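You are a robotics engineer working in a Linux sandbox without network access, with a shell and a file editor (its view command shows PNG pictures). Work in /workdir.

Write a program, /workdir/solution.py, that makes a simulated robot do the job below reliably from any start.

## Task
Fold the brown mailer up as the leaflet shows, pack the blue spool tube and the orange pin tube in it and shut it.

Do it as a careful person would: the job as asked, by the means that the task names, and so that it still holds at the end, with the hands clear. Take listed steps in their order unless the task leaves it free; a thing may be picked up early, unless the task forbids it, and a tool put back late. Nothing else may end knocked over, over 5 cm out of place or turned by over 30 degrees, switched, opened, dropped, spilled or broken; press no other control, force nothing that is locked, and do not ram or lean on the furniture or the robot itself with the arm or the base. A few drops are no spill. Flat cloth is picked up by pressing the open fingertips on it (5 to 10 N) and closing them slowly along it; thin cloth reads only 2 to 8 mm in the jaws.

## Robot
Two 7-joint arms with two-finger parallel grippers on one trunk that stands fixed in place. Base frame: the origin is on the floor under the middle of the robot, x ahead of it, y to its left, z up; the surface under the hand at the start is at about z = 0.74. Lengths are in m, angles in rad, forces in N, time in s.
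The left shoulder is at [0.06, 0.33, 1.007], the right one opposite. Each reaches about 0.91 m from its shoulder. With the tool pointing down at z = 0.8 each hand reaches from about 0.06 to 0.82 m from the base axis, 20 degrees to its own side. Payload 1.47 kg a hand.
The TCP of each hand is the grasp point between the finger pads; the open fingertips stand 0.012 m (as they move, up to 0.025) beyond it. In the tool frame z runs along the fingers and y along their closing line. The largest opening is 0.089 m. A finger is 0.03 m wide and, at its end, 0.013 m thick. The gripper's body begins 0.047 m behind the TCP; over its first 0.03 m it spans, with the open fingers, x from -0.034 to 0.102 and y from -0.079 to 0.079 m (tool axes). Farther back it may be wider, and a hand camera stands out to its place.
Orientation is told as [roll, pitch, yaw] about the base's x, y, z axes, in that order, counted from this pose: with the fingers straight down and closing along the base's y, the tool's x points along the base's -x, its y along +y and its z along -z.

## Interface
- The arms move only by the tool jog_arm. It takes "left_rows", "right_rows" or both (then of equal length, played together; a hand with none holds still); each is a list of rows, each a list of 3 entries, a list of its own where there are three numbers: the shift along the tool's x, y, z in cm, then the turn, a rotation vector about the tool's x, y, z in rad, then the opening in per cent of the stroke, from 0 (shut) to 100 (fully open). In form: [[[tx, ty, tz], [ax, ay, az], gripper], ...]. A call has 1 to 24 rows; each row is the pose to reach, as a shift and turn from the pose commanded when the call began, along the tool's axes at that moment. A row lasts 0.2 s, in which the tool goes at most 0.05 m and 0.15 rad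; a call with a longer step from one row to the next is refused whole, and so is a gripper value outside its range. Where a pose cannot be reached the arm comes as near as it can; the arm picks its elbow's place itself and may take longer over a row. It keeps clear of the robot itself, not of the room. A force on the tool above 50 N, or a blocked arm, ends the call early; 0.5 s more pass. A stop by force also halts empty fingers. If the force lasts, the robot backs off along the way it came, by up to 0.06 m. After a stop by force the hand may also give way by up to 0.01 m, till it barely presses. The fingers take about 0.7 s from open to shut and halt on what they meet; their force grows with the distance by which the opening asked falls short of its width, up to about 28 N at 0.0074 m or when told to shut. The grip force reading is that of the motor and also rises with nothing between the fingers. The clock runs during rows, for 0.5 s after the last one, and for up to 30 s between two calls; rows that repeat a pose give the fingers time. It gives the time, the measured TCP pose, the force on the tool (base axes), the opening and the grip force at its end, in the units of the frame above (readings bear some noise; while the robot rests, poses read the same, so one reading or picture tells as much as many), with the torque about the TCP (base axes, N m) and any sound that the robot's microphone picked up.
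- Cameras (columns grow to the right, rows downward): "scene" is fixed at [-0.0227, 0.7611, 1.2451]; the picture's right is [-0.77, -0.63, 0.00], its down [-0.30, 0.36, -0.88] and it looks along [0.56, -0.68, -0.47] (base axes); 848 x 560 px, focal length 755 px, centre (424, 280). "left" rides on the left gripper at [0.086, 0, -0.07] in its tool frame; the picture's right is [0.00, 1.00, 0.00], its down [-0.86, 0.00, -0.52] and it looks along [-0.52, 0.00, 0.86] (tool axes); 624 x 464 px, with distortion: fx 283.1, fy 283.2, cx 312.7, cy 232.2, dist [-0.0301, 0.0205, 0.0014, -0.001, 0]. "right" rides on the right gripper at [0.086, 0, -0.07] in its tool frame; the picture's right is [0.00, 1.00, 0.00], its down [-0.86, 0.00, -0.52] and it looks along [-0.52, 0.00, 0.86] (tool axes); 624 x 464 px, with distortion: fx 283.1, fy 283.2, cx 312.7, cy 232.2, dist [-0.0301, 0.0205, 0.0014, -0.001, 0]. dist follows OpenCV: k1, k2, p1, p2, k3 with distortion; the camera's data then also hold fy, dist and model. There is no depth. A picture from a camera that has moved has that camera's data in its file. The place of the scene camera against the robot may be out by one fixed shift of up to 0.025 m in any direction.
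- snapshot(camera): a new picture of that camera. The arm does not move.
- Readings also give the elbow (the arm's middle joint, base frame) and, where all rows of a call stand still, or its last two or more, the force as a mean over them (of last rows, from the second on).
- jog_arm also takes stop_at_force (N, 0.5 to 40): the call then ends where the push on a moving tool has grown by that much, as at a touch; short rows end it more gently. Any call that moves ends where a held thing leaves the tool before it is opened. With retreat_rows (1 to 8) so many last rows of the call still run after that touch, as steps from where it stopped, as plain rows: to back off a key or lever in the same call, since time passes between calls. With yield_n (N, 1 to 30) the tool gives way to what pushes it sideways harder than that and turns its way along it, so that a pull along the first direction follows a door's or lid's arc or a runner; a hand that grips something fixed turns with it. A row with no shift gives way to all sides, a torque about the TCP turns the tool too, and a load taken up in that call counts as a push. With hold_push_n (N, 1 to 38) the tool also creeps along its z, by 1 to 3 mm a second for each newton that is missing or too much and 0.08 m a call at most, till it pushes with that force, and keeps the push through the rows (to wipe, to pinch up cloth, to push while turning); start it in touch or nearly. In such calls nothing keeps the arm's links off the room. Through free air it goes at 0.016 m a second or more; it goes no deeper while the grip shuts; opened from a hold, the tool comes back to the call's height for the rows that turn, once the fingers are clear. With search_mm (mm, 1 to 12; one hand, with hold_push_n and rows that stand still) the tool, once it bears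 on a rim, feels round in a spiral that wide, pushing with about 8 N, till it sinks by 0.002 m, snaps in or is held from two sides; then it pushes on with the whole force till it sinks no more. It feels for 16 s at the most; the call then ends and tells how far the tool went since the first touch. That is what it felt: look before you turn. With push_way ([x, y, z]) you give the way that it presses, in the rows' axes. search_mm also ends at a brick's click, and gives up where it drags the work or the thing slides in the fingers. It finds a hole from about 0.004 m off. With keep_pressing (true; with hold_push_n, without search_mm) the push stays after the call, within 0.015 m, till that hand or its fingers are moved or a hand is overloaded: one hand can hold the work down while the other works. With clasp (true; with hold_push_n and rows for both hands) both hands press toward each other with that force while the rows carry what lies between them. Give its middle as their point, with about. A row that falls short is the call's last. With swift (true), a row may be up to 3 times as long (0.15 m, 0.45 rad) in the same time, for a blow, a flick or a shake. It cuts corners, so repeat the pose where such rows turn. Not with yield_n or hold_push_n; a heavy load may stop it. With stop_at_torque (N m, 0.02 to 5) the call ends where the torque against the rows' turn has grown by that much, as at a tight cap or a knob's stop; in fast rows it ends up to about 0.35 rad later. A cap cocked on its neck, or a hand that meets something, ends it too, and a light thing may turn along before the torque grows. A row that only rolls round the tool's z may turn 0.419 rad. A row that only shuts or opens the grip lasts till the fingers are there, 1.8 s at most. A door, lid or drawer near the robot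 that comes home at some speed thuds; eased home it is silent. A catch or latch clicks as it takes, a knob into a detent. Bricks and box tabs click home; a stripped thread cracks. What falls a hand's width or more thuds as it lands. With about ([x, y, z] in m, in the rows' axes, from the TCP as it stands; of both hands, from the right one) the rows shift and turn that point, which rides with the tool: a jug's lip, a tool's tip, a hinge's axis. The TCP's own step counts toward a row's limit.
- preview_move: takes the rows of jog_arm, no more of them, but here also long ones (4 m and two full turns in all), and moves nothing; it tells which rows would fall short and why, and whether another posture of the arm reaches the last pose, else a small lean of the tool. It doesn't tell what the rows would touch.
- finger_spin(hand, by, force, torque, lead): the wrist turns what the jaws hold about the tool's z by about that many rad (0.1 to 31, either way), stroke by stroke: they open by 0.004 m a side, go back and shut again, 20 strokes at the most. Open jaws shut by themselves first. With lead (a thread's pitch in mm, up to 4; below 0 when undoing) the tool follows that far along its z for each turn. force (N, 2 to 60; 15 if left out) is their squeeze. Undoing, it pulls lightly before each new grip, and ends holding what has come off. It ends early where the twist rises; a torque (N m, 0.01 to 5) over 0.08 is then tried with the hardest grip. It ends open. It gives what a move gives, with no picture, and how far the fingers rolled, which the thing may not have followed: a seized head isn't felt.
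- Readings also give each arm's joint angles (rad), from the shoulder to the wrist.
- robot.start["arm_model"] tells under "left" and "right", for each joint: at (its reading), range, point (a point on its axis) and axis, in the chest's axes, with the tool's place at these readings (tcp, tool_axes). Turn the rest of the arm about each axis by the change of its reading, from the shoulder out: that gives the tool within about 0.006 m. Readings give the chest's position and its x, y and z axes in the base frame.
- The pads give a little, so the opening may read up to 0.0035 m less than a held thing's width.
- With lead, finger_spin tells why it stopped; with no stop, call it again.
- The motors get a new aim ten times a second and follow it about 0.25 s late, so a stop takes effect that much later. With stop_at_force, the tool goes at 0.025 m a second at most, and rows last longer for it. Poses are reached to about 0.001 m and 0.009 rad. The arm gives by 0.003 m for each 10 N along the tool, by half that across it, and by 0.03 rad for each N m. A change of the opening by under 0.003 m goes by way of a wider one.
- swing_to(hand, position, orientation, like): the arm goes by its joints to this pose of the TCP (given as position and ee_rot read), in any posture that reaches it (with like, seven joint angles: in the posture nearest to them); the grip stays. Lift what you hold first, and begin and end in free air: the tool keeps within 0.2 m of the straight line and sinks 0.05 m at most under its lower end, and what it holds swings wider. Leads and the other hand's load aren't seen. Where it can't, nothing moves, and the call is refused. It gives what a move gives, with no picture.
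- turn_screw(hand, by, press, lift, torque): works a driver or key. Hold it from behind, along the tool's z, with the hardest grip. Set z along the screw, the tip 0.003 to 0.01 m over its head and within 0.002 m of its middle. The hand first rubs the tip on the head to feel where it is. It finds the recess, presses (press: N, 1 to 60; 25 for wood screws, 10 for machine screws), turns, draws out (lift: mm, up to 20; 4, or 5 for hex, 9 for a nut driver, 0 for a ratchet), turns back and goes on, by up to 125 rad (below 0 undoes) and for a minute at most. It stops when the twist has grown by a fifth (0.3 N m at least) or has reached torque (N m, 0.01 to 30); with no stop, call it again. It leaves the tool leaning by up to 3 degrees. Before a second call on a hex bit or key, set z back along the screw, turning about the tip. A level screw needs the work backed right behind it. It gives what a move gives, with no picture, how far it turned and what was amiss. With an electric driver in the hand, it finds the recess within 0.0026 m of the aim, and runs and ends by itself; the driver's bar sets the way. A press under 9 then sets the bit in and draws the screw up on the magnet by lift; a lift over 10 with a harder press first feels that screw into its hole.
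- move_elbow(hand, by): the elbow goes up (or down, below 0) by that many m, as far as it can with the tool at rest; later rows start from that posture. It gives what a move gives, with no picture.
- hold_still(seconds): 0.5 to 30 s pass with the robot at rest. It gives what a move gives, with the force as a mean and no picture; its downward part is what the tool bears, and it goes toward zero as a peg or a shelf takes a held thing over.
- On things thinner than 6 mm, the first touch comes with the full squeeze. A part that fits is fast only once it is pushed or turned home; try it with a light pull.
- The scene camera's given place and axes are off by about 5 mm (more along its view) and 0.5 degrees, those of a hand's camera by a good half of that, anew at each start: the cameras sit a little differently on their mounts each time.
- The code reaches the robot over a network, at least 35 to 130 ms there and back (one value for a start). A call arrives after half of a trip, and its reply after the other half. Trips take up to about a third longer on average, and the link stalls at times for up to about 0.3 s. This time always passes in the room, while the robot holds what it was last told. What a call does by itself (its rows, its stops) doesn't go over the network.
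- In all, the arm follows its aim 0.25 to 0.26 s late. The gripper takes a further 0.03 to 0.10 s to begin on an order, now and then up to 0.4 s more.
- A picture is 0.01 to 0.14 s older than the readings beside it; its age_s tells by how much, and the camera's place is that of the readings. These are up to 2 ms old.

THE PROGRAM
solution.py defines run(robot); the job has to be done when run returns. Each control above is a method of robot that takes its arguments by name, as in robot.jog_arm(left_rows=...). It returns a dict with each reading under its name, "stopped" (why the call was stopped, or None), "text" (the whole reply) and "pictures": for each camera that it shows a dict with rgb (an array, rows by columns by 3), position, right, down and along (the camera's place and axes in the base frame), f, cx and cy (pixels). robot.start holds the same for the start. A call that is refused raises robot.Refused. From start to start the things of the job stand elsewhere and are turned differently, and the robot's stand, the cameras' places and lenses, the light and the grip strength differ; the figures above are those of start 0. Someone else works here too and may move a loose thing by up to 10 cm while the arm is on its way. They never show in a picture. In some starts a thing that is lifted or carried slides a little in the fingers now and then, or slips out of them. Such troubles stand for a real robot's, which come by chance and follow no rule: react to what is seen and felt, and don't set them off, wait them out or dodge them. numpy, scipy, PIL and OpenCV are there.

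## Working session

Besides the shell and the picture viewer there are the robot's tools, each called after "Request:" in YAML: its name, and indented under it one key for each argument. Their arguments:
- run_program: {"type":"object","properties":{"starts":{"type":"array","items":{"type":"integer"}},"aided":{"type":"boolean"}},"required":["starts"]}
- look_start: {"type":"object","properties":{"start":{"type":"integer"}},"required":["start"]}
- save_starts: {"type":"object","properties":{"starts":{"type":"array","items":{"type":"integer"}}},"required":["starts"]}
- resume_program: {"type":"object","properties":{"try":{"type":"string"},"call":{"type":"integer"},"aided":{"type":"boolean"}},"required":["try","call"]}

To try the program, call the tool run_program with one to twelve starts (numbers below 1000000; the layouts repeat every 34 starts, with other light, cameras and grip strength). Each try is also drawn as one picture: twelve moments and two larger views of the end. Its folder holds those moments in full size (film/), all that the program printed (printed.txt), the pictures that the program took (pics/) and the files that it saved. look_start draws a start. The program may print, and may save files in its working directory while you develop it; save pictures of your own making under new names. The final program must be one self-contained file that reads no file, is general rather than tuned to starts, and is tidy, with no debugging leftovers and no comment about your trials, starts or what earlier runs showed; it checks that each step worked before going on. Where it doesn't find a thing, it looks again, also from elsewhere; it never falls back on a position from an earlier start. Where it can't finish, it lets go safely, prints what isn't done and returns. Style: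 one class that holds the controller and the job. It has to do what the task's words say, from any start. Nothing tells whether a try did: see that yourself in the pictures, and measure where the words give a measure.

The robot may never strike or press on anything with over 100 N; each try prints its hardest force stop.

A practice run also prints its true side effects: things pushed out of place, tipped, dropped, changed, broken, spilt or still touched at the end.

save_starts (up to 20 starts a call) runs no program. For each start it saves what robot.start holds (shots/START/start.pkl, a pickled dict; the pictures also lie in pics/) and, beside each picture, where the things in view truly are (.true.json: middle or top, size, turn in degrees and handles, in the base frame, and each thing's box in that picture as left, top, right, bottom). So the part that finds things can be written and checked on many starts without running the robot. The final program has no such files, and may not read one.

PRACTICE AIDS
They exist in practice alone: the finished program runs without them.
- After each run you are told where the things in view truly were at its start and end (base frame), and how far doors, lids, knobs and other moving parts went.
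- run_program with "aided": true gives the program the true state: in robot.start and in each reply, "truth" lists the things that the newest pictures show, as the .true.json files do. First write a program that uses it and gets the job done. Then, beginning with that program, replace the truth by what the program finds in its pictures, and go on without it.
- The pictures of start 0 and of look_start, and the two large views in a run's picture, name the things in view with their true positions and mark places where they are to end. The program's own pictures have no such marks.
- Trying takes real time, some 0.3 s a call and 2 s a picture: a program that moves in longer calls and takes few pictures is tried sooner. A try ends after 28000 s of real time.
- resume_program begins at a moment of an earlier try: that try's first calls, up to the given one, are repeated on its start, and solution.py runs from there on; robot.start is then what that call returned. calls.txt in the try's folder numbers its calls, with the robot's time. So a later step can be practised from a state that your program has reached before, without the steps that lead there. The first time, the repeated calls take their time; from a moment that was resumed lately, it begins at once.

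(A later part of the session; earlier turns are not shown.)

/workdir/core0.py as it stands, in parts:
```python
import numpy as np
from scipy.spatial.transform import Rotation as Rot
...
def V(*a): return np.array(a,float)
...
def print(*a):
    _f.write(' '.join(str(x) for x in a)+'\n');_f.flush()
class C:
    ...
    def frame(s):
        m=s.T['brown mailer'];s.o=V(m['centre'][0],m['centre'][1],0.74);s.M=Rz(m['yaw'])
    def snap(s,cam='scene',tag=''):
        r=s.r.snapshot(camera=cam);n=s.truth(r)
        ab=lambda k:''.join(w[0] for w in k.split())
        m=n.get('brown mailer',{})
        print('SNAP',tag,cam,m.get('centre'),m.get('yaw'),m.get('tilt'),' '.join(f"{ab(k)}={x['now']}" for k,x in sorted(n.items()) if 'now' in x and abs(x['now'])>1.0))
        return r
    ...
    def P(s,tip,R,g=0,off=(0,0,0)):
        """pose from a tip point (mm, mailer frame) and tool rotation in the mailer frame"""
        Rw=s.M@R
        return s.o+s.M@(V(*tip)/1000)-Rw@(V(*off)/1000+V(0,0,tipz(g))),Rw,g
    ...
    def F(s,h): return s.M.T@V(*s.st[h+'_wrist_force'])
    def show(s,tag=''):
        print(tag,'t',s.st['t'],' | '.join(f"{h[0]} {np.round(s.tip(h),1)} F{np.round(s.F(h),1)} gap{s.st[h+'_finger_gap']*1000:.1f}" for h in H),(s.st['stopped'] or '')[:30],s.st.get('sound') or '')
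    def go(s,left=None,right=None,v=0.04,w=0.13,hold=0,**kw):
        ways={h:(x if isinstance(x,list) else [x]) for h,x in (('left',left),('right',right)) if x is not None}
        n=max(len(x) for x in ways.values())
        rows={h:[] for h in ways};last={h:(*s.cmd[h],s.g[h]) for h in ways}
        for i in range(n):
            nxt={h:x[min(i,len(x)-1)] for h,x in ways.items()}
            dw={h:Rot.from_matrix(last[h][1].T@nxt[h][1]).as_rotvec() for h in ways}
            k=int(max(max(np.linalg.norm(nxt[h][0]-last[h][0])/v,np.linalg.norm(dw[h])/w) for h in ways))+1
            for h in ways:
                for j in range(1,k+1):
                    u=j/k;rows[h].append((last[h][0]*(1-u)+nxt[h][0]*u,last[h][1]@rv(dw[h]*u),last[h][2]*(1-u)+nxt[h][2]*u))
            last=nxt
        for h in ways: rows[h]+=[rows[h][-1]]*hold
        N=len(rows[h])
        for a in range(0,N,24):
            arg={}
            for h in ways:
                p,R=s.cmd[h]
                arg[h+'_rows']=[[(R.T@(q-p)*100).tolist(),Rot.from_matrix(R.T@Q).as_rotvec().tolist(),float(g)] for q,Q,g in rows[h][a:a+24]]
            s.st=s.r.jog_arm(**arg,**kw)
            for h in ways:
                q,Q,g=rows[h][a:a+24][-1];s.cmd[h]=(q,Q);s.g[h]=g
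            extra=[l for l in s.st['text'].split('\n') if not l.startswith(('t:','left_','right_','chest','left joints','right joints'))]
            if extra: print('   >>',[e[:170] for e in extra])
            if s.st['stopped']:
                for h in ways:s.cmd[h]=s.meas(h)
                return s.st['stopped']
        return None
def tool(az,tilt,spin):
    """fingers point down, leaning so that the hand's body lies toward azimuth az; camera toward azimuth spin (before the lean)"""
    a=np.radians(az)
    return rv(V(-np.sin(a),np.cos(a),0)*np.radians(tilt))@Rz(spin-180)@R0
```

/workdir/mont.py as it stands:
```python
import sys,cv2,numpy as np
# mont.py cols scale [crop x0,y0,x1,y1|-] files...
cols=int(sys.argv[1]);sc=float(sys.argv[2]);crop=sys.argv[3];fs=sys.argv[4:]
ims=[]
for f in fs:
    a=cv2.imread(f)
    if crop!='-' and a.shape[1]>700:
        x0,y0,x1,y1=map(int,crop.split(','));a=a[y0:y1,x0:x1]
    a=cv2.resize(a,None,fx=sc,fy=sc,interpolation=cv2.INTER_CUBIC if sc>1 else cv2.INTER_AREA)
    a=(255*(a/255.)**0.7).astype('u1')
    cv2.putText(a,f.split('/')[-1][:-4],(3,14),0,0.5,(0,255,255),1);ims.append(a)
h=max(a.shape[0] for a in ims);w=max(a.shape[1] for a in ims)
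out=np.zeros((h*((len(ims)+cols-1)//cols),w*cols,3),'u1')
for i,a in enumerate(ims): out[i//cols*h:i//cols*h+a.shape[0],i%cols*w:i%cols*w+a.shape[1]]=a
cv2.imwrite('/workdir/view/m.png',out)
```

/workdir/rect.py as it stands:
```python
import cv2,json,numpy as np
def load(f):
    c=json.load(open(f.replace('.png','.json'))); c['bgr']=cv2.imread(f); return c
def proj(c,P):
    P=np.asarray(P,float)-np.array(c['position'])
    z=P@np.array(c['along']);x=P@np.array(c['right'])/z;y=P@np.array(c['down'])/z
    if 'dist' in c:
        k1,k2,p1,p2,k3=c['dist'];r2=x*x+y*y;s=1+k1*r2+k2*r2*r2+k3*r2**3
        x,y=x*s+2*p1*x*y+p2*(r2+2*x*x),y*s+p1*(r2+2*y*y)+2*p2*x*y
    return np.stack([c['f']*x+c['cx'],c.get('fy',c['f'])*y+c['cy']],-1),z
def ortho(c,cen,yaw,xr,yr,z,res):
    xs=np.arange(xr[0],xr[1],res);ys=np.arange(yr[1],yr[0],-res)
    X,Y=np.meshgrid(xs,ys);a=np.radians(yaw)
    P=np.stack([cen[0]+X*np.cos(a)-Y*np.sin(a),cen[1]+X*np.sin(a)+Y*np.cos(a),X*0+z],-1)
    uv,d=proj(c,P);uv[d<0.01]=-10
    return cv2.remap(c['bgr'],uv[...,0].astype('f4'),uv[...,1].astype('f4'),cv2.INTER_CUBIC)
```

```bash
cd /workdir
python3 - <<'E'
import pickle,numpy as np
np.set_printoptions(precision=4,suppress=True,linewidth=200)
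from scipy.spatial.transform import Rotation as Rot
for i in (0,25):
  s=pickle.load(open(f'/workdir/shots/{i}/start.pkl','rb'))
  for h in ('left','right'):
    m=s['arm_model'][h];P=np.array(m['point']);A=np.array(m['axis']);t=np.array(m['tcp']);R=np.array(m['tool_axes']).T
    for j in range(7):
        Q=Rot.from_rotvec(-A[j]/np.linalg.norm(A[j])*m['at'][j]).as_matrix();c=P[j].copy()
        P[j+1:]=(P[j+1:]-c)@Q.T+c;A[j+1:]=A[j+1:]@Q.T;t=Q@(t-c)+c;R=Q@R
    if i==0:print(h,P.tolist().__repr__()[:0],np.c_[P,A],t,R,sep='\n')
for i in range(34):
    s=pickle.load(open(f'/workdir/shots/{i}/start.pkl','rb'))
    print(i,s['left_joint angles'],s['right_joint angles']) if i<8 else 0
E
python3 - <<'E'
import sys; sys.path.insert(0,'/workdir')
from rect import *
ims=[]
for i in range(34):
    out=None
    for cam in ('scene','left','right'):
        c=load(f'/workdir/shots/{i}/pics/000_{cam}.png')
        if cam!='scene': c['bgr'][275:]=0
        o=ortho(c,[0,0],-90,(-0.7,0.9),(0.15,1.15),0.74,0.005)
        if out is None: out=o
        else:
            k=o.sum(2)>0;out[k]=o[k]
    out=cv2.convertScaleAbs(out,alpha=1.5)
    for x in (0.3,0.4,0.5,0.8): v=int((1.15-x)/0.005);cv2.line(out,(0,v),(320,v),(0,255,255),1) if x in(0.4,0.8) else 0
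    for y in (0,-0.6): u=int((0.7-y)/0.005);cv2.line(out,(u,0),(u,200),(0,255,255),1)
    cv2.putText(out,str(i),(3,14),0,0.5,(0,255,255),1);ims.append(out)
ims+=[ims[0]*0]*2
cv2.imwrite('/workdir/view/m.png',np.vstack([np.hstack(ims[k*6:k*6+6]) for k in range(6)]))
E
```

```text
left

[[ 0.06    0.33    0.      0.      0.     -1.    ]
 [ 0.06    0.33    0.      0.0001  1.      0.    ]
 [ 0.06    0.33    0.293  -0.      0.     -1.    ]
 [ 0.1125  0.33    0.293   0.0001  1.      0.    ]
 [ 0.035   0.33    0.6355  0.0001 -0.0001 -1.    ]
 [ 0.035   0.33    0.6355 -0.      1.     -0.    ]
 [-0.041   0.33    0.7325  0.0001  0.     -1.    ]]
[-0.041   0.3301  0.8823]
[[-1.      0.     -0.0001]
 [-0.     -1.     -0.    ]
 [-0.0001 -0.      1.    ]]
right

[[ 0.06   -0.33    0.      0.      0.      1.    ]
 [ 0.06   -0.33    0.      0.0001  1.      0.    ]
 [ 0.06   -0.3299  0.293   0.0001 -0.      1.    ]
 [ 0.1125 -0.33    0.293   0.      1.      0.    ]
 [ 0.0351 -0.33    0.6354 -0.     -0.      1.    ]
 [ 0.0351 -0.33    0.6354  0.      1.      0.    ]
 [-0.0409 -0.33    0.7324 -0.     -0.0001  1.    ]]
[-0.041  -0.3301  0.8822]
[[-1.     -0.     -0.    ]
 [ 0.     -1.     -0.0001]
 [-0.     -0.0001  1.    ]]
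0 [-1.159, -0.319, 0.913, 2.185, 0.274, 1.169, 2.761] [0.492, 0.003, 0.098, 1.883, 0.0, 1.255, -2.552]
1 [1.644, -0.45, -1.203, 2.044, -0.436, 1.295, -2.538] [1.426, -0.475, -0.883, 2.197, -0.379, 1.281, -2.429]
2 [1.192, -0.489, -0.688, 2.149, -0.307, 1.391, -2.52] [1.433, -0.452, -0.88, 2.166, -0.358, 1.293, -2.435]
3 [2.091, -0.536, -1.592, 1.841, -0.553, 1.326, -2.498] [1.408, -0.524, -0.848, 2.161, -0.393, 1.361, -2.424]
4 [-1.052, -0.314, 0.627, 2.133, 0.19, 1.272, 2.635] [0.642, 0.229, 0.112, 1.613, -0.026, 1.302, -2.382]
5 [1.318, -0.75, -0.745, 2.183, -0.48, 1.562, -2.412] [0.791, -0.253, -0.12, 2.002, -0.031, 1.389, -2.463]
6 [1.372, -0.45, -0.979, 2.164, -0.389, 1.264, -2.576] [-0.492, 0.264, 0.834, 1.761, -0.208, 1.208, -2.744]
7 [0.979, -0.168, -0.459, 2.011, -0.077, 1.281, -2.594] [1.361, -0.616, -0.782, 2.124, -0.422, 1.491, -2.424]
```

View /workdir/view/m.png

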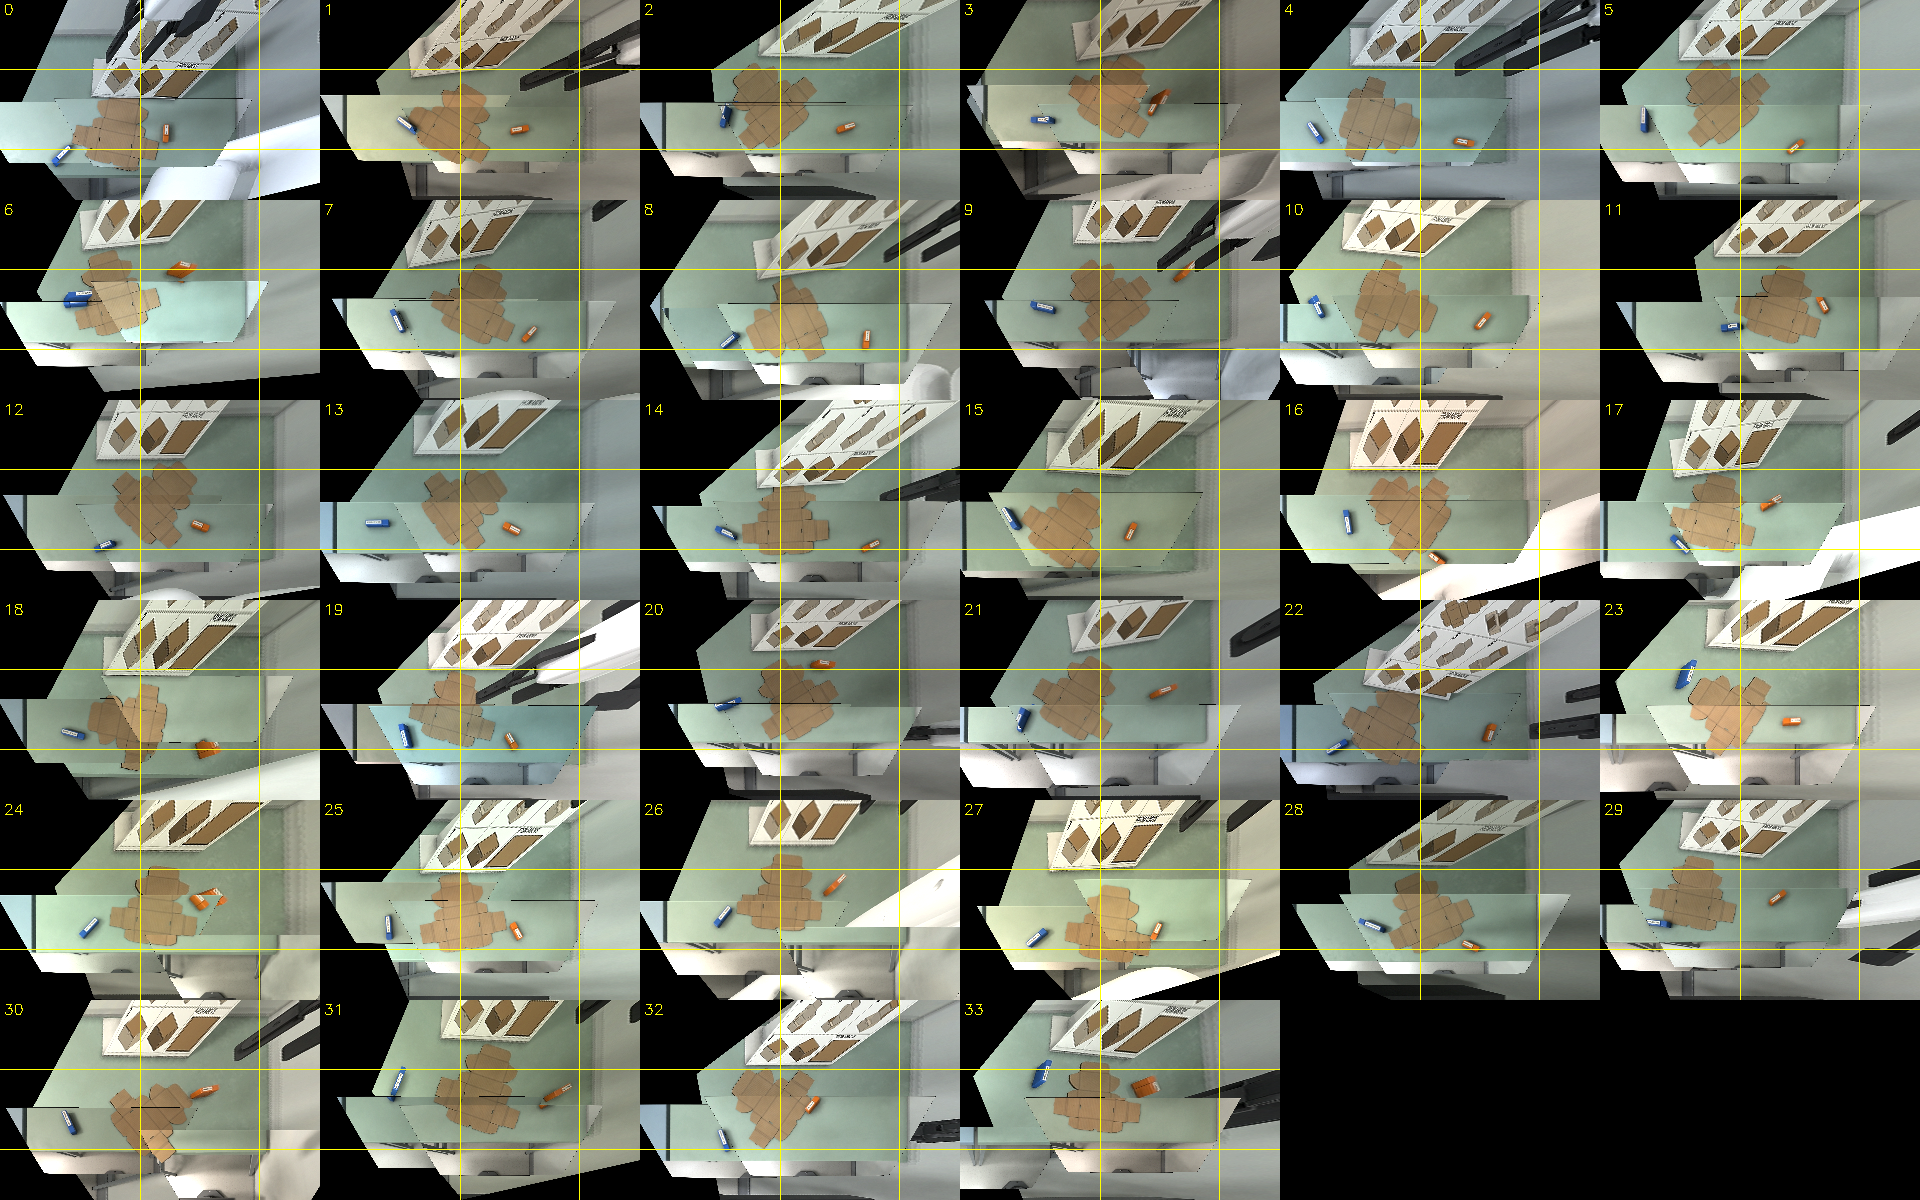

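```bash
cd /workdir
cat > kin.py <<'E'
import numpy as np
from scipy.spatial.transform import Rotation as Rot
LO=np.array([-3.054,-2.024,-3.054,-0.052,-3.054,-1.658,-3.054]);HI=np.array([3.054,2.059,3.054,3.159,3.054,3.106,3.054])
OFF=np.array([[0,0,0],[0,0,0],[0,0,.293],[.0525,0,0],[-.0775,0,.3425],[0,0,0],[-.076,0,.097]])
def rz(a):c,s=np.cos(a),np.sin(a);return np.array([[c,-s,0],[s,c,0],[0,0,1.]])
def ry(a):c,s=np.cos(a),np.sin(a);return np.array([[c,0,s],[0,1.,0],[-s,0,c]])
def fk(h,q):
    sg=-1 if h=='left' else 1
    p=np.array([.06,-.33*sg,1.007]);R=np.eye(3);P=[];A=[];Rs=[]
    for j in range(7):
        p=p+R@OFF[j];P.append(p)
        A.append(R[:,1] if j%2 else R[:,2]*sg)
        R=R@(ry(q[j]) if j%2 else rz(sg*q[j]));Rs.append(R)
    return p+R[:,2]*.1498,R@np.diag([-1.,-1,1]),np.array(P),np.array(A),Rs
def ik(h,p,R,q,n=60,k=0.3):
    q=np.array(q,float)
    for i in range(n):
        t,Q,P,A,_=fk(h,q)
        e=np.r_[p-t,0.3*Rot.from_matrix(R@Q.T).as_rotvec()]
        J=np.vstack([np.cross(A,t-P).T,0.3*A.T])
        Ji=J.T@np.linalg.inv(J@J.T+1e-5*np.eye(6))
        g=np.zeros(7);g[2]=-q[2]*k
        d=Ji@e+(np.eye(7)-Ji@J)@g
        d*=min(1,0.3/(abs(d).max()+1e-9));q=np.clip(q+d,LO,HI)
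        if abs(d).max()<2e-4:break
    t,Q,P,A,_=fk(h,q)
    return q,np.linalg.norm(p-t)+0.3*Rot.from_matrix(R@Q.T).magnitude()
if __name__=='__main__':
    print(fk('left',[-1.159, -0.319, 0.913, 2.185, 0.274, 1.169, 2.761])[:2],fk('right',[0.492, 0.003, 0.098, 1.883, 0.0, 1.255, -2.552])[:2])
E
python3 kin.py
python3 - <<'E'
s=open('/workdir/core0.py').read()
s=s.replace("'left joints','right joints'","'left joints','right joints','hardest','stops so'")
s=s.replace("def show(s,tag=''):","def show(s,tag='',H=H):").replace("'t',s.st['t'],","'t',s.st['t'],f'({time.time()-T0:.0f})',").replace("import numpy as np","import numpy as np,time\nT0=time.time()")
open('/workdir/core0.py','w').write(s)
E
cat > e2.py <<'E'
def run(robot):
    s=C(robot);s.frame();r=('right',)
    RL=tool(180,25,-90);RR=tool(0,0,-90)
    s.go(s.P((-20,0,15),RL),s.P((240,28,50),RR),hold=1)
    s.go(left=s.P((-20,0,0),RL),v=0.005,hold=2);s.show('hold')
    var=[('pad',tool(0,6,-90),100,(0,-44.4,0),1.0),
         ('outer25',tool(0,22,-90),0,(0,6.5,0),5.5),
         ('narrow',tool(0,0,180),0,(15,0,0),0.5)]
    for name,R,g,off,dz in var:
        s.snap();s.frame();print(R@V(*off))
        y=-28 if name=='pad' else 28
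        s.go(right=[s.P((220,y,25),R,g,off)]*3+[s.P((220,y,8),R,g,off)]*2+[s.P((220,y,dz),R,g,off)],hold=2);s.show(name+' down',r)
        for x in (213,211.5,210,208.5):
            s.go(right=s.P((x,y,dz),R,g,off),hold=3,v=0.005);s.show(f'x{x}',r)
            if s.F('right')[0]>3.5:break
        L=x-88.3
        for a in (3,15):
            t=np.radians(a)
            s.go(right=s.P((88.3+L*np.cos(t),y,dz+L*np.sin(t)),R,g,off),hold=3,v=0.007);s.show(f'a{a}',r)
        s.snap('right',name)
        s.go(right=s.P((250,y,40),R,g,off))
E
cat core0.py e2.py > solution.py
```

```text
(array([0.47189101, 0.39354539, 0.98347286]), array([[-9.99999598e-01,  8.93846699e-05,  8.92084897e-04],
       [ 8.87868797e-05,  9.99999772e-01, -6.70121735e-04],
       [-8.92144592e-04, -6.70042260e-04, -9.99999378e-01]])) (array([ 0.45816979, -0.06340823,  1.02059653]), array([[-9.99999859e-01, -4.06918304e-04,  3.41112913e-04],
       [-4.06719853e-04,  9.99999748e-01,  5.81642963e-04],
       [-3.41349508e-04,  5.81504144e-04, -9.99999773e-01]]))
```

Request:
run_program:
  starts: [25,19]
  aided: true

```text
start 25: the program ran to its end; ended at 46 s after 32 calls; force stops 0; side effects: sample box is still touched; picture: runs/006_start25/film.png
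truly, at the start (base frame, m): brown mailer middle [0.514, -0.014, 0.741], turned -81.0 degrees; blue spool tube middle [0.513, 0.349, 0.753], turned -176.0 degrees; brown mailer inside top [0.518, -0.013, 0.743], turned -81.0 degrees; orange pin tube middle [0.488, -0.274, 0.753], turned 28.0 degrees; brown mailer left inner wall middle [0.485, 0.166, 0.741], turned to -0.0 degrees (shut 90.0, open 0.0); brown mailer left wall top middle [0.49, 0.135, 0.741], turned to -0.0 degrees (shut 90.0, open 0.0); brown mailer left back ear middle [0.576, 0.105, 0.741], turned to 0.0 degrees (shut 90.0, open 0.0); brown mailer left outer wall middle [0.495, 0.102, 0.741], turned to -0.0 degrees (shut 90.0, open 0.0); brown mailer left lid wing middle [0.657, 0.109, 0.741], turned to 0.0 degrees (shut 90.0, open 0.0); brown mailer right front ear middle [0.453, -0.133, 0.741], turned to -0.0 degrees (shut 90.0, open 0.0); brown mailer right wall top middle [0.539, -0.163, 0.741], turned to -0.0 degrees (shut 90.0, open 0.0); brown mailer right outer wall middle [0.534, -0.131, 0.741], turned to -0.0 degrees (shut 90.0, open 0.0); brown mailer right inner wall middle [0.544, -0.195, 0.741], turned to -0.0 degrees (shut 90.0, open 0.0); brown mailer front wall middle [0.435, -0.027, 0.741], turned to 0.0 degrees (shut 90.0, open 0.0); brown mailer left front ear middle [0.419, 0.079, 0.741], turned to -0.0 degrees (shut 90.0, open 0.0); brown mailer back wall middle [0.595, -0.001, 0.741], turned to -0.0 degrees (shut 90.0, open 0.0)
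truly, at the end (base frame, m): brown mailer middle [0.514, -0.012, 0.741], turned -81.0 degrees; blue spool tube middle [0.513, 0.349, 0.753], turned -176.0 degrees; brown mailer inside top [0.518, -0.012, 0.743], turned -81.0 degrees; orange pin tube middle [0.512, -0.198, 0.756], turned -70.0 degrees; brown mailer front wall middle [0.435, -0.025, 0.742], turned to 0.1 degrees (shut 90.0, open 0.0); brown mailer back wall middle [0.594, 0.001, 0.741], turned to -0.0 degrees (shut 90.0, open 0.0); brown mailer left outer wall middle [0.495, 0.104, 0.742], turned to 0.0 degrees (shut 90.0, open 0.0); brown mailer right inner wall middle [0.544, -0.193, 0.741], turned to -0.0 degrees (shut 90.0, open 0.0); brown mailer left front ear middle [0.419, 0.081, 0.742], turned to 0.0 degrees (shut 90.0, open 0.0); brown mailer left back ear middle [0.576, 0.106, 0.742], turned to 0.0 degrees (shut 90.0, open 0.0); brown mailer left wall top middle [0.49, 0.137, 0.742], turned to -0.0 degrees (shut 90.0, open 0.0); brown mailer right wall top middle [0.539, -0.161, 0.741], turned to 0.0 degrees (shut 90.0, open 0.0); brown mailer right outer wall middle [0.533, -0.129, 0.741], turned to -0.0 degrees (shut 90.0, open 0.0); brown mailer left inner wall middle [0.485, 0.168, 0.742], turned to -0.0 degrees (shut 90.0, open 0.0); brown mailer right front ear middle [0.453, -0.131, 0.742], turned to -0.0 degrees (shut 90.0, open 0.0); brown mailer right back ear middle [0.61, -0.106, 0.742], turned to 0.0 degrees (shut 90.0, open 0.0)
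truly, parts that move: brown mailer left inner wall turns from 90 (shut) to 0 (open) degrees: -0 at the start, -0 to -0 on the way, -0 at the end; brown mailer left wall top turns from 90 (shut) to 0 (open) degrees: -0 at the start, -0 to -0 on the way, -0 at the end; brown mailer left back ear turns from 90 (shut) to 0 (open) degrees: 0 at the start, 0 to 0 on the way, 0 at the end; brown mailer left outer wall turns from 90 (shut) to 0 (open) degrees: -0 at the start, -0 to -0 on the way, 0 at the end; brown mailer left lid wing turns from 90 (shut) to 0 (open) degrees: 0 at the start, 0 to 0 on the way, 0 at the end; brown mailer right front ear turns from 90 (shut) to 0 (open) degrees: -0 at the start, -0 to -0 on the way, -0 at the end; brown mailer right wall top turns from 90 (shut) to 0 (open) degrees: -0 at the start, -0 to -0 on the way, 0 at the end; brown mailer right outer wall turns from 90 (shut) to 0 (open) degrees: -0 at the start, -0 to -0 on the way, -0 at the end

start 19: the program ran to its end; ended at 46 s after 32 calls; force stops 0; side effects: sample box is still touched; picture: runs/006_start19/film.png
truly, at the start (base frame, m): brown mailer middle [0.553, 0.042, 0.741], turned -106.0 degrees; blue spool tube middle [0.466, 0.258, 0.753], turned 15.0 degrees; brown mailer inside top [0.557, 0.04, 0.743], turned -106.0 degrees; orange pin tube middle [0.441, -0.249, 0.753], turned -149.0 degrees; brown mailer left front ear middle [0.505, 0.166, 0.741], turned to -0.0 degrees (shut 90.0, open 0.0); brown mailer left inner wall middle [0.602, 0.218, 0.741], turned to -0.0 degrees (shut 90.0, open 0.0); brown mailer left wall top middle [0.593, 0.187, 0.741], turned to -0.0 degrees (shut 90.0, open 0.0); brown mailer left outer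 wall middle [0.584, 0.155, 0.741], turned to -0.0 degrees (shut 90.0, open 0.0); brown mailer front wall middle [0.475, 0.063, 0.741], turned to 0.0 degrees (shut 90.0, open 0.0); brown mailer left back ear middle [0.658, 0.124, 0.741], turned to 0.0 degrees (shut 90.0, open 0.0); brown mailer right front ear middle [0.447, -0.041, 0.741], turned to -0.0 degrees (shut 90.0, open 0.0); brown mailer right inner wall middle [0.503, -0.135, 0.741], turned to -0.0 degrees (shut 90.0, open 0.0); brown mailer right wall top middle [0.512, -0.104, 0.741], turned to -0.0 degrees (shut 90.0, open 0.0); brown mailer right outer wall middle [0.521, -0.072, 0.741], turned to -0.0 degrees (shut 90.0, open 0.0); brown mailer back wall middle [0.631, 0.02, 0.741], turned to -0.0 degrees (shut 90.0, open 0.0); brown mailer left lid wing middle [0.734, 0.093, 0.741], turned to 0.0 degrees (shut 90.0, open 0.0)
truly, at the end (base frame, m): brown mailer middle [0.553, 0.042, 0.741], turned -106.0 degrees; blue spool tube middle [0.466, 0.258, 0.753], turned 15.0 degrees; brown mailer inside top [0.557, 0.04, 0.743], turned -106.0 degrees; orange pin tube middle [0.441, -0.249, 0.753], turned -149.0 degrees; brown mailer back wall middle [0.631, 0.02, 0.741], turned to 0.0 degrees (shut 90.0, open 0.0); brown mailer front wall middle [0.476, 0.064, 0.742], turned to 0.0 degrees (shut 90.0, open 0.0); brown mailer left outer wall middle [0.585, 0.155, 0.741], turned to 0.0 degrees (shut 90.0, open 0.0); brown mailer right inner wall middle [0.504, -0.134, 0.742], turned to 0.1 degrees (shut 90.0, open 0.0); brown mailer left back ear middle [0.659, 0.123, 0.742], turned to 0.0 degrees (shut 90.0, open 0.0); brown mailer left front ear middle [0.506, 0.167, 0.742], turned to 0.0 degrees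 (shut 90.0, open 0.0); brown mailer left wall top middle [0.594, 0.187, 0.742], turned to -0.0 degrees (shut 90.0, open 0.0); brown mailer right wall top middle [0.512, -0.104, 0.742], turned to -0.1 degrees (shut 90.0, open 0.0); brown mailer right outer wall middle [0.521, -0.072, 0.742], turned to 0.0 degrees (shut 90.0, open 0.0); brown mailer left inner wall middle [0.603, 0.218, 0.742], turned to -0.0 degrees (shut 90.0, open 0.0); brown mailer right back ear middle [0.601, -0.083, 0.742], turned to 0.0 degrees (shut 90.0, open 0.0); brown mailer right front ear middle [0.448, -0.04, 0.742], turned to 0.0 degrees (shut 90.0, open 0.0)
truly, parts that move: brown mailer left front ear turns from 90 (shut) to 0 (open) degrees: -0 at the start, -0 to -0 on the way, 0 at the end; brown mailer left inner wall turns from 90 (shut) to 0 (open) degrees: -0 at the start, -0 to -0 on the way, -0 at the end; brown mailer left wall top turns from 90 (shut) to 0 (open) degrees: -0 at the start, -0 to -0 on the way, -0 at the end; brown mailer left outer wall turns from 90 (shut) to 0 (open) degrees: -0 at the start, -0 to -0 on the way, 0 at the end; brown mailer front wall turns from 90 (shut) to 0 (open) degrees: 0 at the start, 0 to 0 on the way, 0 at the end; brown mailer left back ear turns from 90 (shut) to 0 (open) degrees: 0 at the start, 0 to 0 on the way, 0 at the end; brown mailer right front ear turns from 90 (shut) to 0 (open) degrees: -0 at the start, -0 to -0 on the way, 0 at the end; brown mailer right inner wall turns from 90 (shut) to 0 (open) degrees: -0 at the start, -0 to 7.1 on the way, 0.1 at the end
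```

```bash
cd /workdir; for d in $(ls -d runs/* | tail -2); do echo $d; cat $d/log.txt; done
```

```text
runs/006_start19
hold t 4.2 (10) l [-19.2   1.6   5.2] F[-2.2 -0.7  8.7] gap0.0 | r [239.9  29.4  50.3] F[ 0.1 -0.3 -0.2] gap0.0  
SNAP  scene [0.553, 0.041, 0.741] -106.0 0 
[44.15677215  0.         -4.64106377]
pad down t 7.0 (19) r [177.  -27.5   5.5] F[-0.4 -0.1  0. ] gap88.7  
x213 t 8.6 (22) r [168.8 -28.1   6.4] F[-0.2  0.4  0.6] gap88.7  
x211.5 t 10.0 (26) r [167.7 -28.1   6.4] F[-0.4 -0.7  0.5] gap88.7  
x210 t 11.4 (30) r [166.4 -27.7   6.6] F[ 0.3 -0.3  0.5] gap88.7  
x208.5 t 12.8 (34) r [164.9 -27.5   7.1] F[2.2 0.1 4.3] gap88.7  
a3 t 14.2 (38) r [164.7 -27.9  12. ] F[-1.  -0.2 -0.1] gap88.7  
a15 t 16.3 (43) r [160.4 -28.7  36.6] F[ 1.1  0.3 -0.3] gap88.7  
SNAP pad right [0.553, 0.041, 0.741] -106.0 0 
SNAP  scene [0.553, 0.041, 0.741] -106.0 0 
[-6.02669505 -0.          2.43494286]
outer25 down t 20.5 (59) r [225.8  27.1   3.3] F[ 0.2 -0.1 -0.1] gap0.1  
x213 t 22.1 (64) r [219.4  27.4   3.4] F[-0.3 -0.3 -0.4] gap0.1  
x211.5 t 23.6 (67) r [217.9  27.6   3.6] F[-0.5  0.2  0.3] gap0.1  
x210 t 25.0 (71) r [216.5  28.    3.1] F[-0.3 -1.   0.3] gap0.1  
x208.5 t 26.4 (75) r [215.   27.9   3.1] F[-0.1  0.5 -0.3] gap0.1  
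a3 t 27.8 (79) r [214.2  27.3   9.5] F[-0.4  1.   0.4] gap0.1  
a15 t 29.8 (83) r [210.   28.   34.7] F[-0.1  0.1 -0.3] gap0.1  
SNAP outer25 right [0.553, 0.041, 0.741] -106.0 0 
SNAP  scene [0.553, 0.041, 0.741] -106.0 0 
[-15.   0.   0.]
narrow down t 35.8 (106) r [235.7  27.7   0.2] F[-1.1 -0.4  0.6] gap0.1  
x213 t 37.4 (110) r [229.   27.7   0.5] F[-0.1  0.6 -0.4] gap0.1  
x211.5 t 38.8 (114) r [226.4  28.1   0.5] F[0.  0.3 0.1] gap0.1  
x210 t 40.2 (117) r [225.6  28.2   0.1] F[ 3.4 -0.9  2. ] gap0.1  
x208.5 t 41.7 (121) r [225.6  28.2   0.1] F[ 3.5 -0.1  1.4] gap0.1  
a3 t 43.1 (125) r [225.4  28.    5.6] F[4.4 1.  1.1] gap0.1  
a15 t 45.1 (132) r [220.6  27.5  31.2] F[3.2 0.4 0.8] gap0.1  
SNAP narrow right [0.553, 0.042, 0.741] -106.0 0 riw=7.1 row=7.5 rwt=7.6
runs/006_start25
hold t 4.8 (10) l [-19.6  -0.4   5.1] F[-3.2 -2.6 10.5] gap0.0 | r [239.5  27.2  49.9] F[ 0.3 -0.6  0.5] gap0.0  
SNAP  scene [0.515, -0.015, 0.741] -81.0 0 
[44.15677215  0.         -4.64106377]
pad down t 7.5 (20) r [175.2 -23.8  13.9] F[-0.9 -0.2 15.1] gap84.8  
x213 t 9.1 (25) r [168.8 -28.5   5.8] F[-0.2 -0.2  0.8] gap88.6  
x211.5 t 10.5 (29) r [167.3 -28.    5.6] F[0.1 0.1 0.7] gap88.6  
x210 t 11.9 (33) r [166.2 -28.2   5.9] F[-0.1  0.2 -0.6] gap88.6  
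x208.5 t 13.3 (36) r [164.9 -27.9   6.9] F[ 0.5 -0.6  2.7] gap88.6  
a3 t 14.7 (39) r [164.4 -28.3  12.1] F[0.1 0.5 0.6] gap88.6  
a15 t 16.7 (45) r [160.7 -28.1  36.5] F[0.4 0.2 0.3] gap88.6  
SNAP pad right [0.515, -0.014, 0.741] -81.0 0 
SNAP  scene [0.515, -0.014, 0.741] -81.0 0 
[-6.02669505 -0.          2.43494286]
outer25 down t 20.6 (61) r [225.8  27.9   3.4] F[ 0.5 -0.6  0.4] gap0.2  
x213 t 22.2 (65) r [218.9  27.9   3. ] F[-0.6  0.7  0. ] gap0.2  
x211.5 t 23.6 (69) r [217.9  27.9   3.3] F[-1.1 -0.5  0. ] gap0.2  
x210 t 24.9 (73) r [216.5  28.4   3.5] F[0.1 0.2 0.4] gap0.2  
x208.5 t 26.3 (76) r [214.9  28.    3.2] F[-0.1  0.2  0.1] gap0.2  
a3 t 27.7 (80) r [214.9  27.5   9.2] F[0.2 0.2 0.5] gap0.2  
a15 t 29.7 (84) r [210.5  27.8  33.9] F[-0.2 -0.5  0.1] gap0.2  
SNAP outer25 right [0.515, -0.014, 0.741] -81.0 0 
   >> ['the right forearm leant on something, up to 32 N', 'stopped in row 2 (right hand): the arm was blocked (forearm on something outside); the commanded pose is now the measured one']
SNAP  scene [0.515, -0.014, 0.741] -81.0 0 
[-15.   0.   0.]
narrow down t 36.2 (108) r [235.   27.7   0.2] F[ 0.3 -0.5  0.7] gap0.2  
x213 t 37.8 (112) r [227.4  28.1   0.1] F[-0.4  0.1  0.4] gap0.2  
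x211.5 t 39.2 (116) r [226.4  28.1   0.3] F[ 0.4  0.4 -0.4] gap0.2  
x210 t 40.6 (119) r [226.3  28.    0.3] F[ 3.4  1.  -0.5] gap0.2  
x208.5 t 42.0 (125) r [225.1  27.9   0.4] F[ 3.5 -0.3 -0.5] gap0.2  
a3 t 43.4 (129) r [223.4  28.2   6.8] F[0.5 0.1 0.9] gap0.2  
a15 t 45.4 (136) r [219.   28.8  32.1] F[-0.6 -0.2  0.4] gap0.2  
SNAP narrow right [0.514, -0.012, 0.741] -81.0 0 
```

```bash
cd /workdir
cat > e3.py <<'E'
def run(robot):
    s=C(robot);s.frame();r=('right',)
    RL=tool(180,25,-90);RR=tool(0,0,-90);off=(-15,0,0)
    s.go(s.P((-45,28,15),RL),s.P((60,-120,20),RR,0,off),hold=1)
    s.go(s.P((-45,28,0),RL),s.P((60,-120,0),RR,0,off),v=0.005,hold=2);s.show('hold')
    s.snap();s.frame()
    for y in (-111,-109.5,-108,-106.5):
        s.go(right=s.P((60,y,0),RR,0,off),hold=3,v=0.005);s.show(f'y{y}',r)
        if s.F('right')[1]<-3:break
    L=-y-51.5
    def arc(a,L,x=60,n=1.5):
        t=np.radians(a);return s.P((x,-51.5-L*np.cos(t)-n*np.sin(t),1.5+L*np.sin(t)-n*np.cos(t)),RR,0,off)
    s.go(right=[arc(a,L) for a in range(5,46,5)],hold=3);s.show('45',r);s.snap('right','45')
    s.go(right=s.P((60,-130,45),RR,0,off),hold=2);s.snap('right','rel')
    s.go(right=[s.P((60,-130,0),RR,0,off)]*2+[s.P((60,-109,0),RR,0,off)]*2,hold=2);s.show('again',r);s.snap('right','again')
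    s.go(right=[arc(a,L) for a in range(5,46,5)]+[arc(60,50),arc(75,45),arc(90,45)],hold=3);s.show('90',r);s.snap('right','90')
    for A in (120,150,170):
        s.go(right=s.P((60,-125,20),RR,0,off),hold=2);s.snap('right','rel')
        s.go(right=[arc(a,45) for a in range(30,A+1,10)],hold=3);s.show(A,r);s.snap('right',A)
    s.go(right=[arc(120,65),arc(90,65),s.P((60,-125,60),RR,0,off)],hold=2);s.snap('right','rel')
    s.r.hold_still(seconds=4);s.snap('right','later');s.snap()
E
cat core0.py e3.py > solution.py
```

```text
(no output)
```

Request:
run_program:
  starts: [19]
  aided: true

```text
start 19: the program ran to its end; ended at 45 s after 32 calls; force stops 0; side effects: sample box is still touched; picture: runs/007_start19/film.png
truly, at the start (base frame, m): brown mailer middle [0.553, 0.042, 0.741], turned -106.0 degrees; blue spool tube middle [0.466, 0.258, 0.753], turned 15.0 degrees; brown mailer inside top [0.557, 0.04, 0.743], turned -106.0 degrees; orange pin tube middle [0.441, -0.249, 0.753], turned -149.0 degrees; brown mailer left front ear middle [0.505, 0.166, 0.741], turned to -0.0 degrees (shut 90.0, open 0.0); brown mailer left inner wall middle [0.602, 0.218, 0.741], turned to -0.0 degrees (shut 90.0, open 0.0); brown mailer left wall top middle [0.593, 0.187, 0.741], turned to -0.0 degrees (shut 90.0, open 0.0); brown mailer left outer wall middle [0.584, 0.155, 0.741], turned to -0.0 degrees (shut 90.0, open 0.0); brown mailer front wall middle [0.475, 0.063, 0.741], turned to 0.0 degrees (shut 90.0, open 0.0); brown mailer left back ear middle [0.658, 0.124, 0.741], turned to 0.0 degrees (shut 90.0, open 0.0); brown mailer right front ear middle [0.447, -0.041, 0.741], turned to -0.0 degrees (shut 90.0, open 0.0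); brown mailer right inner wall middle [0.503, -0.135, 0.741], turned to -0.0 degrees (shut 90.0, open 0.0); brown mailer right wall top middle [0.512, -0.104, 0.741], turned to -0.0 degrees (shut 90.0, open 0.0); brown mailer right outer wall middle [0.521, -0.072, 0.741], turned to -0.0 degrees (shut 90.0, open 0.0); brown mailer back wall middle [0.631, 0.02, 0.741], turned to -0.0 degrees (shut 90.0, open 0.0); brown mailer left lid wing middle [0.734, 0.093, 0.741], turned to 0.0 degrees (shut 90.0, open 0.0)
truly, at the end (base frame, m): brown mailer middle [0.555, 0.041, 0.741], turned -105.0 degrees; blue spool tube middle [0.466, 0.258, 0.753], turned 15.0 degrees; brown mailer inside top [0.559, 0.04, 0.743], turned -105.0 degrees; orange pin tube middle [0.441, -0.249, 0.753], turned -149.0 degrees; brown mailer left outer wall middle [0.585, 0.155, 0.741], turned to 0.0 degrees (shut 90.0, open 0.0); brown mailer left back ear middle [0.659, 0.124, 0.742], turned to 0.0 degrees (shut 90.0, open 0.0); brown mailer back wall middle [0.633, 0.02, 0.741], turned to 0.0 degrees (shut 90.0, open 0.0); brown mailer left wall top middle [0.593, 0.186, 0.742], turned to -0.0 degrees (shut 90.0, open 0.0); brown mailer right front ear middle [0.451, -0.043, 0.742], turned to 0.0 degrees (shut 90.0, open 0.0); brown mailer front wall middle [0.477, 0.061, 0.742], turned to 1.2 degrees (shut 90.0, open 0.0); brown mailer left front ear middle [0.505, 0.165, 0.742], turned to 0.0 degrees (shut 90.0, open 0.0); brown mailer left inner wall middle [0.601, 0.217, 0.742], turned to -0.0 degrees (shut 90.0, open 0.0); brown mailer left lid wing middle [0.735, 0.095, 0.741], turned to 0.0 degrees (shut 90.0, open 0.0); brown mailer lid middle [0.71, 0.0, 0.742], turned to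 -0.0 degrees (shut 90.0, open 0.0); brown mailer right back ear middle [0.605, -0.084, 0.742], turned to 0.0 degrees (shut 90.0, open 0.0); brown mailer right outer wall middle [0.525, -0.074, 0.742], turned to 0.0 degrees (shut 90.0, open 0.0)
truly, parts that move: brown mailer left front ear turns from 90 (shut) to 0 (open) degrees: -0 at the start, -0 to -0 on the way, 0 at the end; brown mailer left inner wall turns from 90 (shut) to 0 (open) degrees: -0 at the start, -0 to -0 on the way, -0 at the end; brown mailer left wall top turns from 90 (shut) to 0 (open) degrees: -0 at the start, -0 to -0 on the way, -0 at the end; brown mailer left outer wall turns from 90 (shut) to 0 (open) degrees: -0 at the start, -0 to -0 on the way, 0 at the end; brown mailer front wall turns from 90 (shut) to 0 (open) degrees: 0 at the start, 0 to 1.2 on the way, 1.2 at the end; brown mailer left back ear turns from 90 (shut) to 0 (open) degrees: 0 at the start, 0 to 0 on the way, 0 at the end; brown mailer right front ear turns from 90 (shut) to 0 (open) degrees: -0 at the start, -0 to -0 on the way, 0 at the end; brown mailer right inner wall turns from 90 (shut) to 0 (open) degrees: -0 at the start, -0 to -0 on the way, -0 at the end
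```

```bash
cd /workdir; for d in $(ls -dt runs/* | head -1); do echo $d; cat $d/log.txt; done; python3 mont.py 4 0.6 - $(ls $d/pics/*.png | tail -12)
```

```text
runs/007_start19
hold t 4.7 (10) l [-44.6  30.    5.2] F[-2.  -1.2  8.4] gap0.0 | r [  59.7 -135.3    0.2] F[ 0.2 -0.  -0.5] gap0.0  
SNAP  scene [0.553, 0.042, 0.741] -106.0 0 
y-111 t 6.4 (16) r [  59.9 -127.3    0.6] F[-0.6  1.3  0.5] gap0.0  
y-109.5 t 7.8 (20) r [  59.8 -125.1    0.8] F[-0.9  0.7 -0.1] gap0.0  
y-108 t 9.2 (24) r [  60.1 -124.3    1. ] F[ 0.5 -1.3  0.2] gap0.0  
y-106.5 t 10.7 (27) r [  60.5 -122.9    0.7] F[ 1.  -2.   0.8] gap0.0  
45 t 13.7 (36) r [  59.6 -107.2   39.4] F[0.7 1.  0. ] gap0.0  
SNAP 45 right [0.555, 0.041, 0.741] -105.0 0 fw=1.1
SNAP rel right [0.555, 0.041, 0.741] -105.0 0 fw=1.1
again t 17.1 (48) r [  61.3 -124.3    0.3] F[ 0.2 -0.3  0.4] gap0.0  
SNAP again right [0.555, 0.041, 0.741] -105.0 0 fw=1.1
90 t 20.9 (60) r [ 60.2 -68.   46.6] F[-0.8 -0.1 -0.3] gap0.0  
SNAP 90 right [0.555, 0.041, 0.741] -105.0 0 fw=1.2
SNAP rel right [0.555, 0.041, 0.741] -105.0 0 fw=1.2
120 t 25.7 (76) r [ 60.7 -45.   41.7] F[ 0.6 -0.2  0.1] gap0.0  
SNAP 120 right [0.555, 0.041, 0.741] -105.0 0 fw=1.2
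SNAP rel right [0.555, 0.041, 0.741] -105.0 0 fw=1.2
150 t 31.4 (94) r [ 60.7 -28.5  25.4] F[-0.4  1.   0.4] gap0.0  
SNAP 150 right [0.555, 0.041, 0.741] -105.0 0 fw=1.2
SNAP rel right [0.555, 0.041, 0.741] -105.0 0 fw=1.2
170 t 37.5 (113) r [ 61.2 -22.5  11.2] F[-0.1  0.5  0.7] gap0.0  
SNAP 170 right [0.555, 0.041, 0.741] -105.0 0 fw=1.2
SNAP rel right [0.555, 0.041, 0.741] -105.0 0 fw=1.2
SNAP later right [0.555, 0.041, 0.741] -105.0 0 fw=1.2
SNAP  scene [0.555, 0.041, 0.741] -105.0 0 fw=1.2
```

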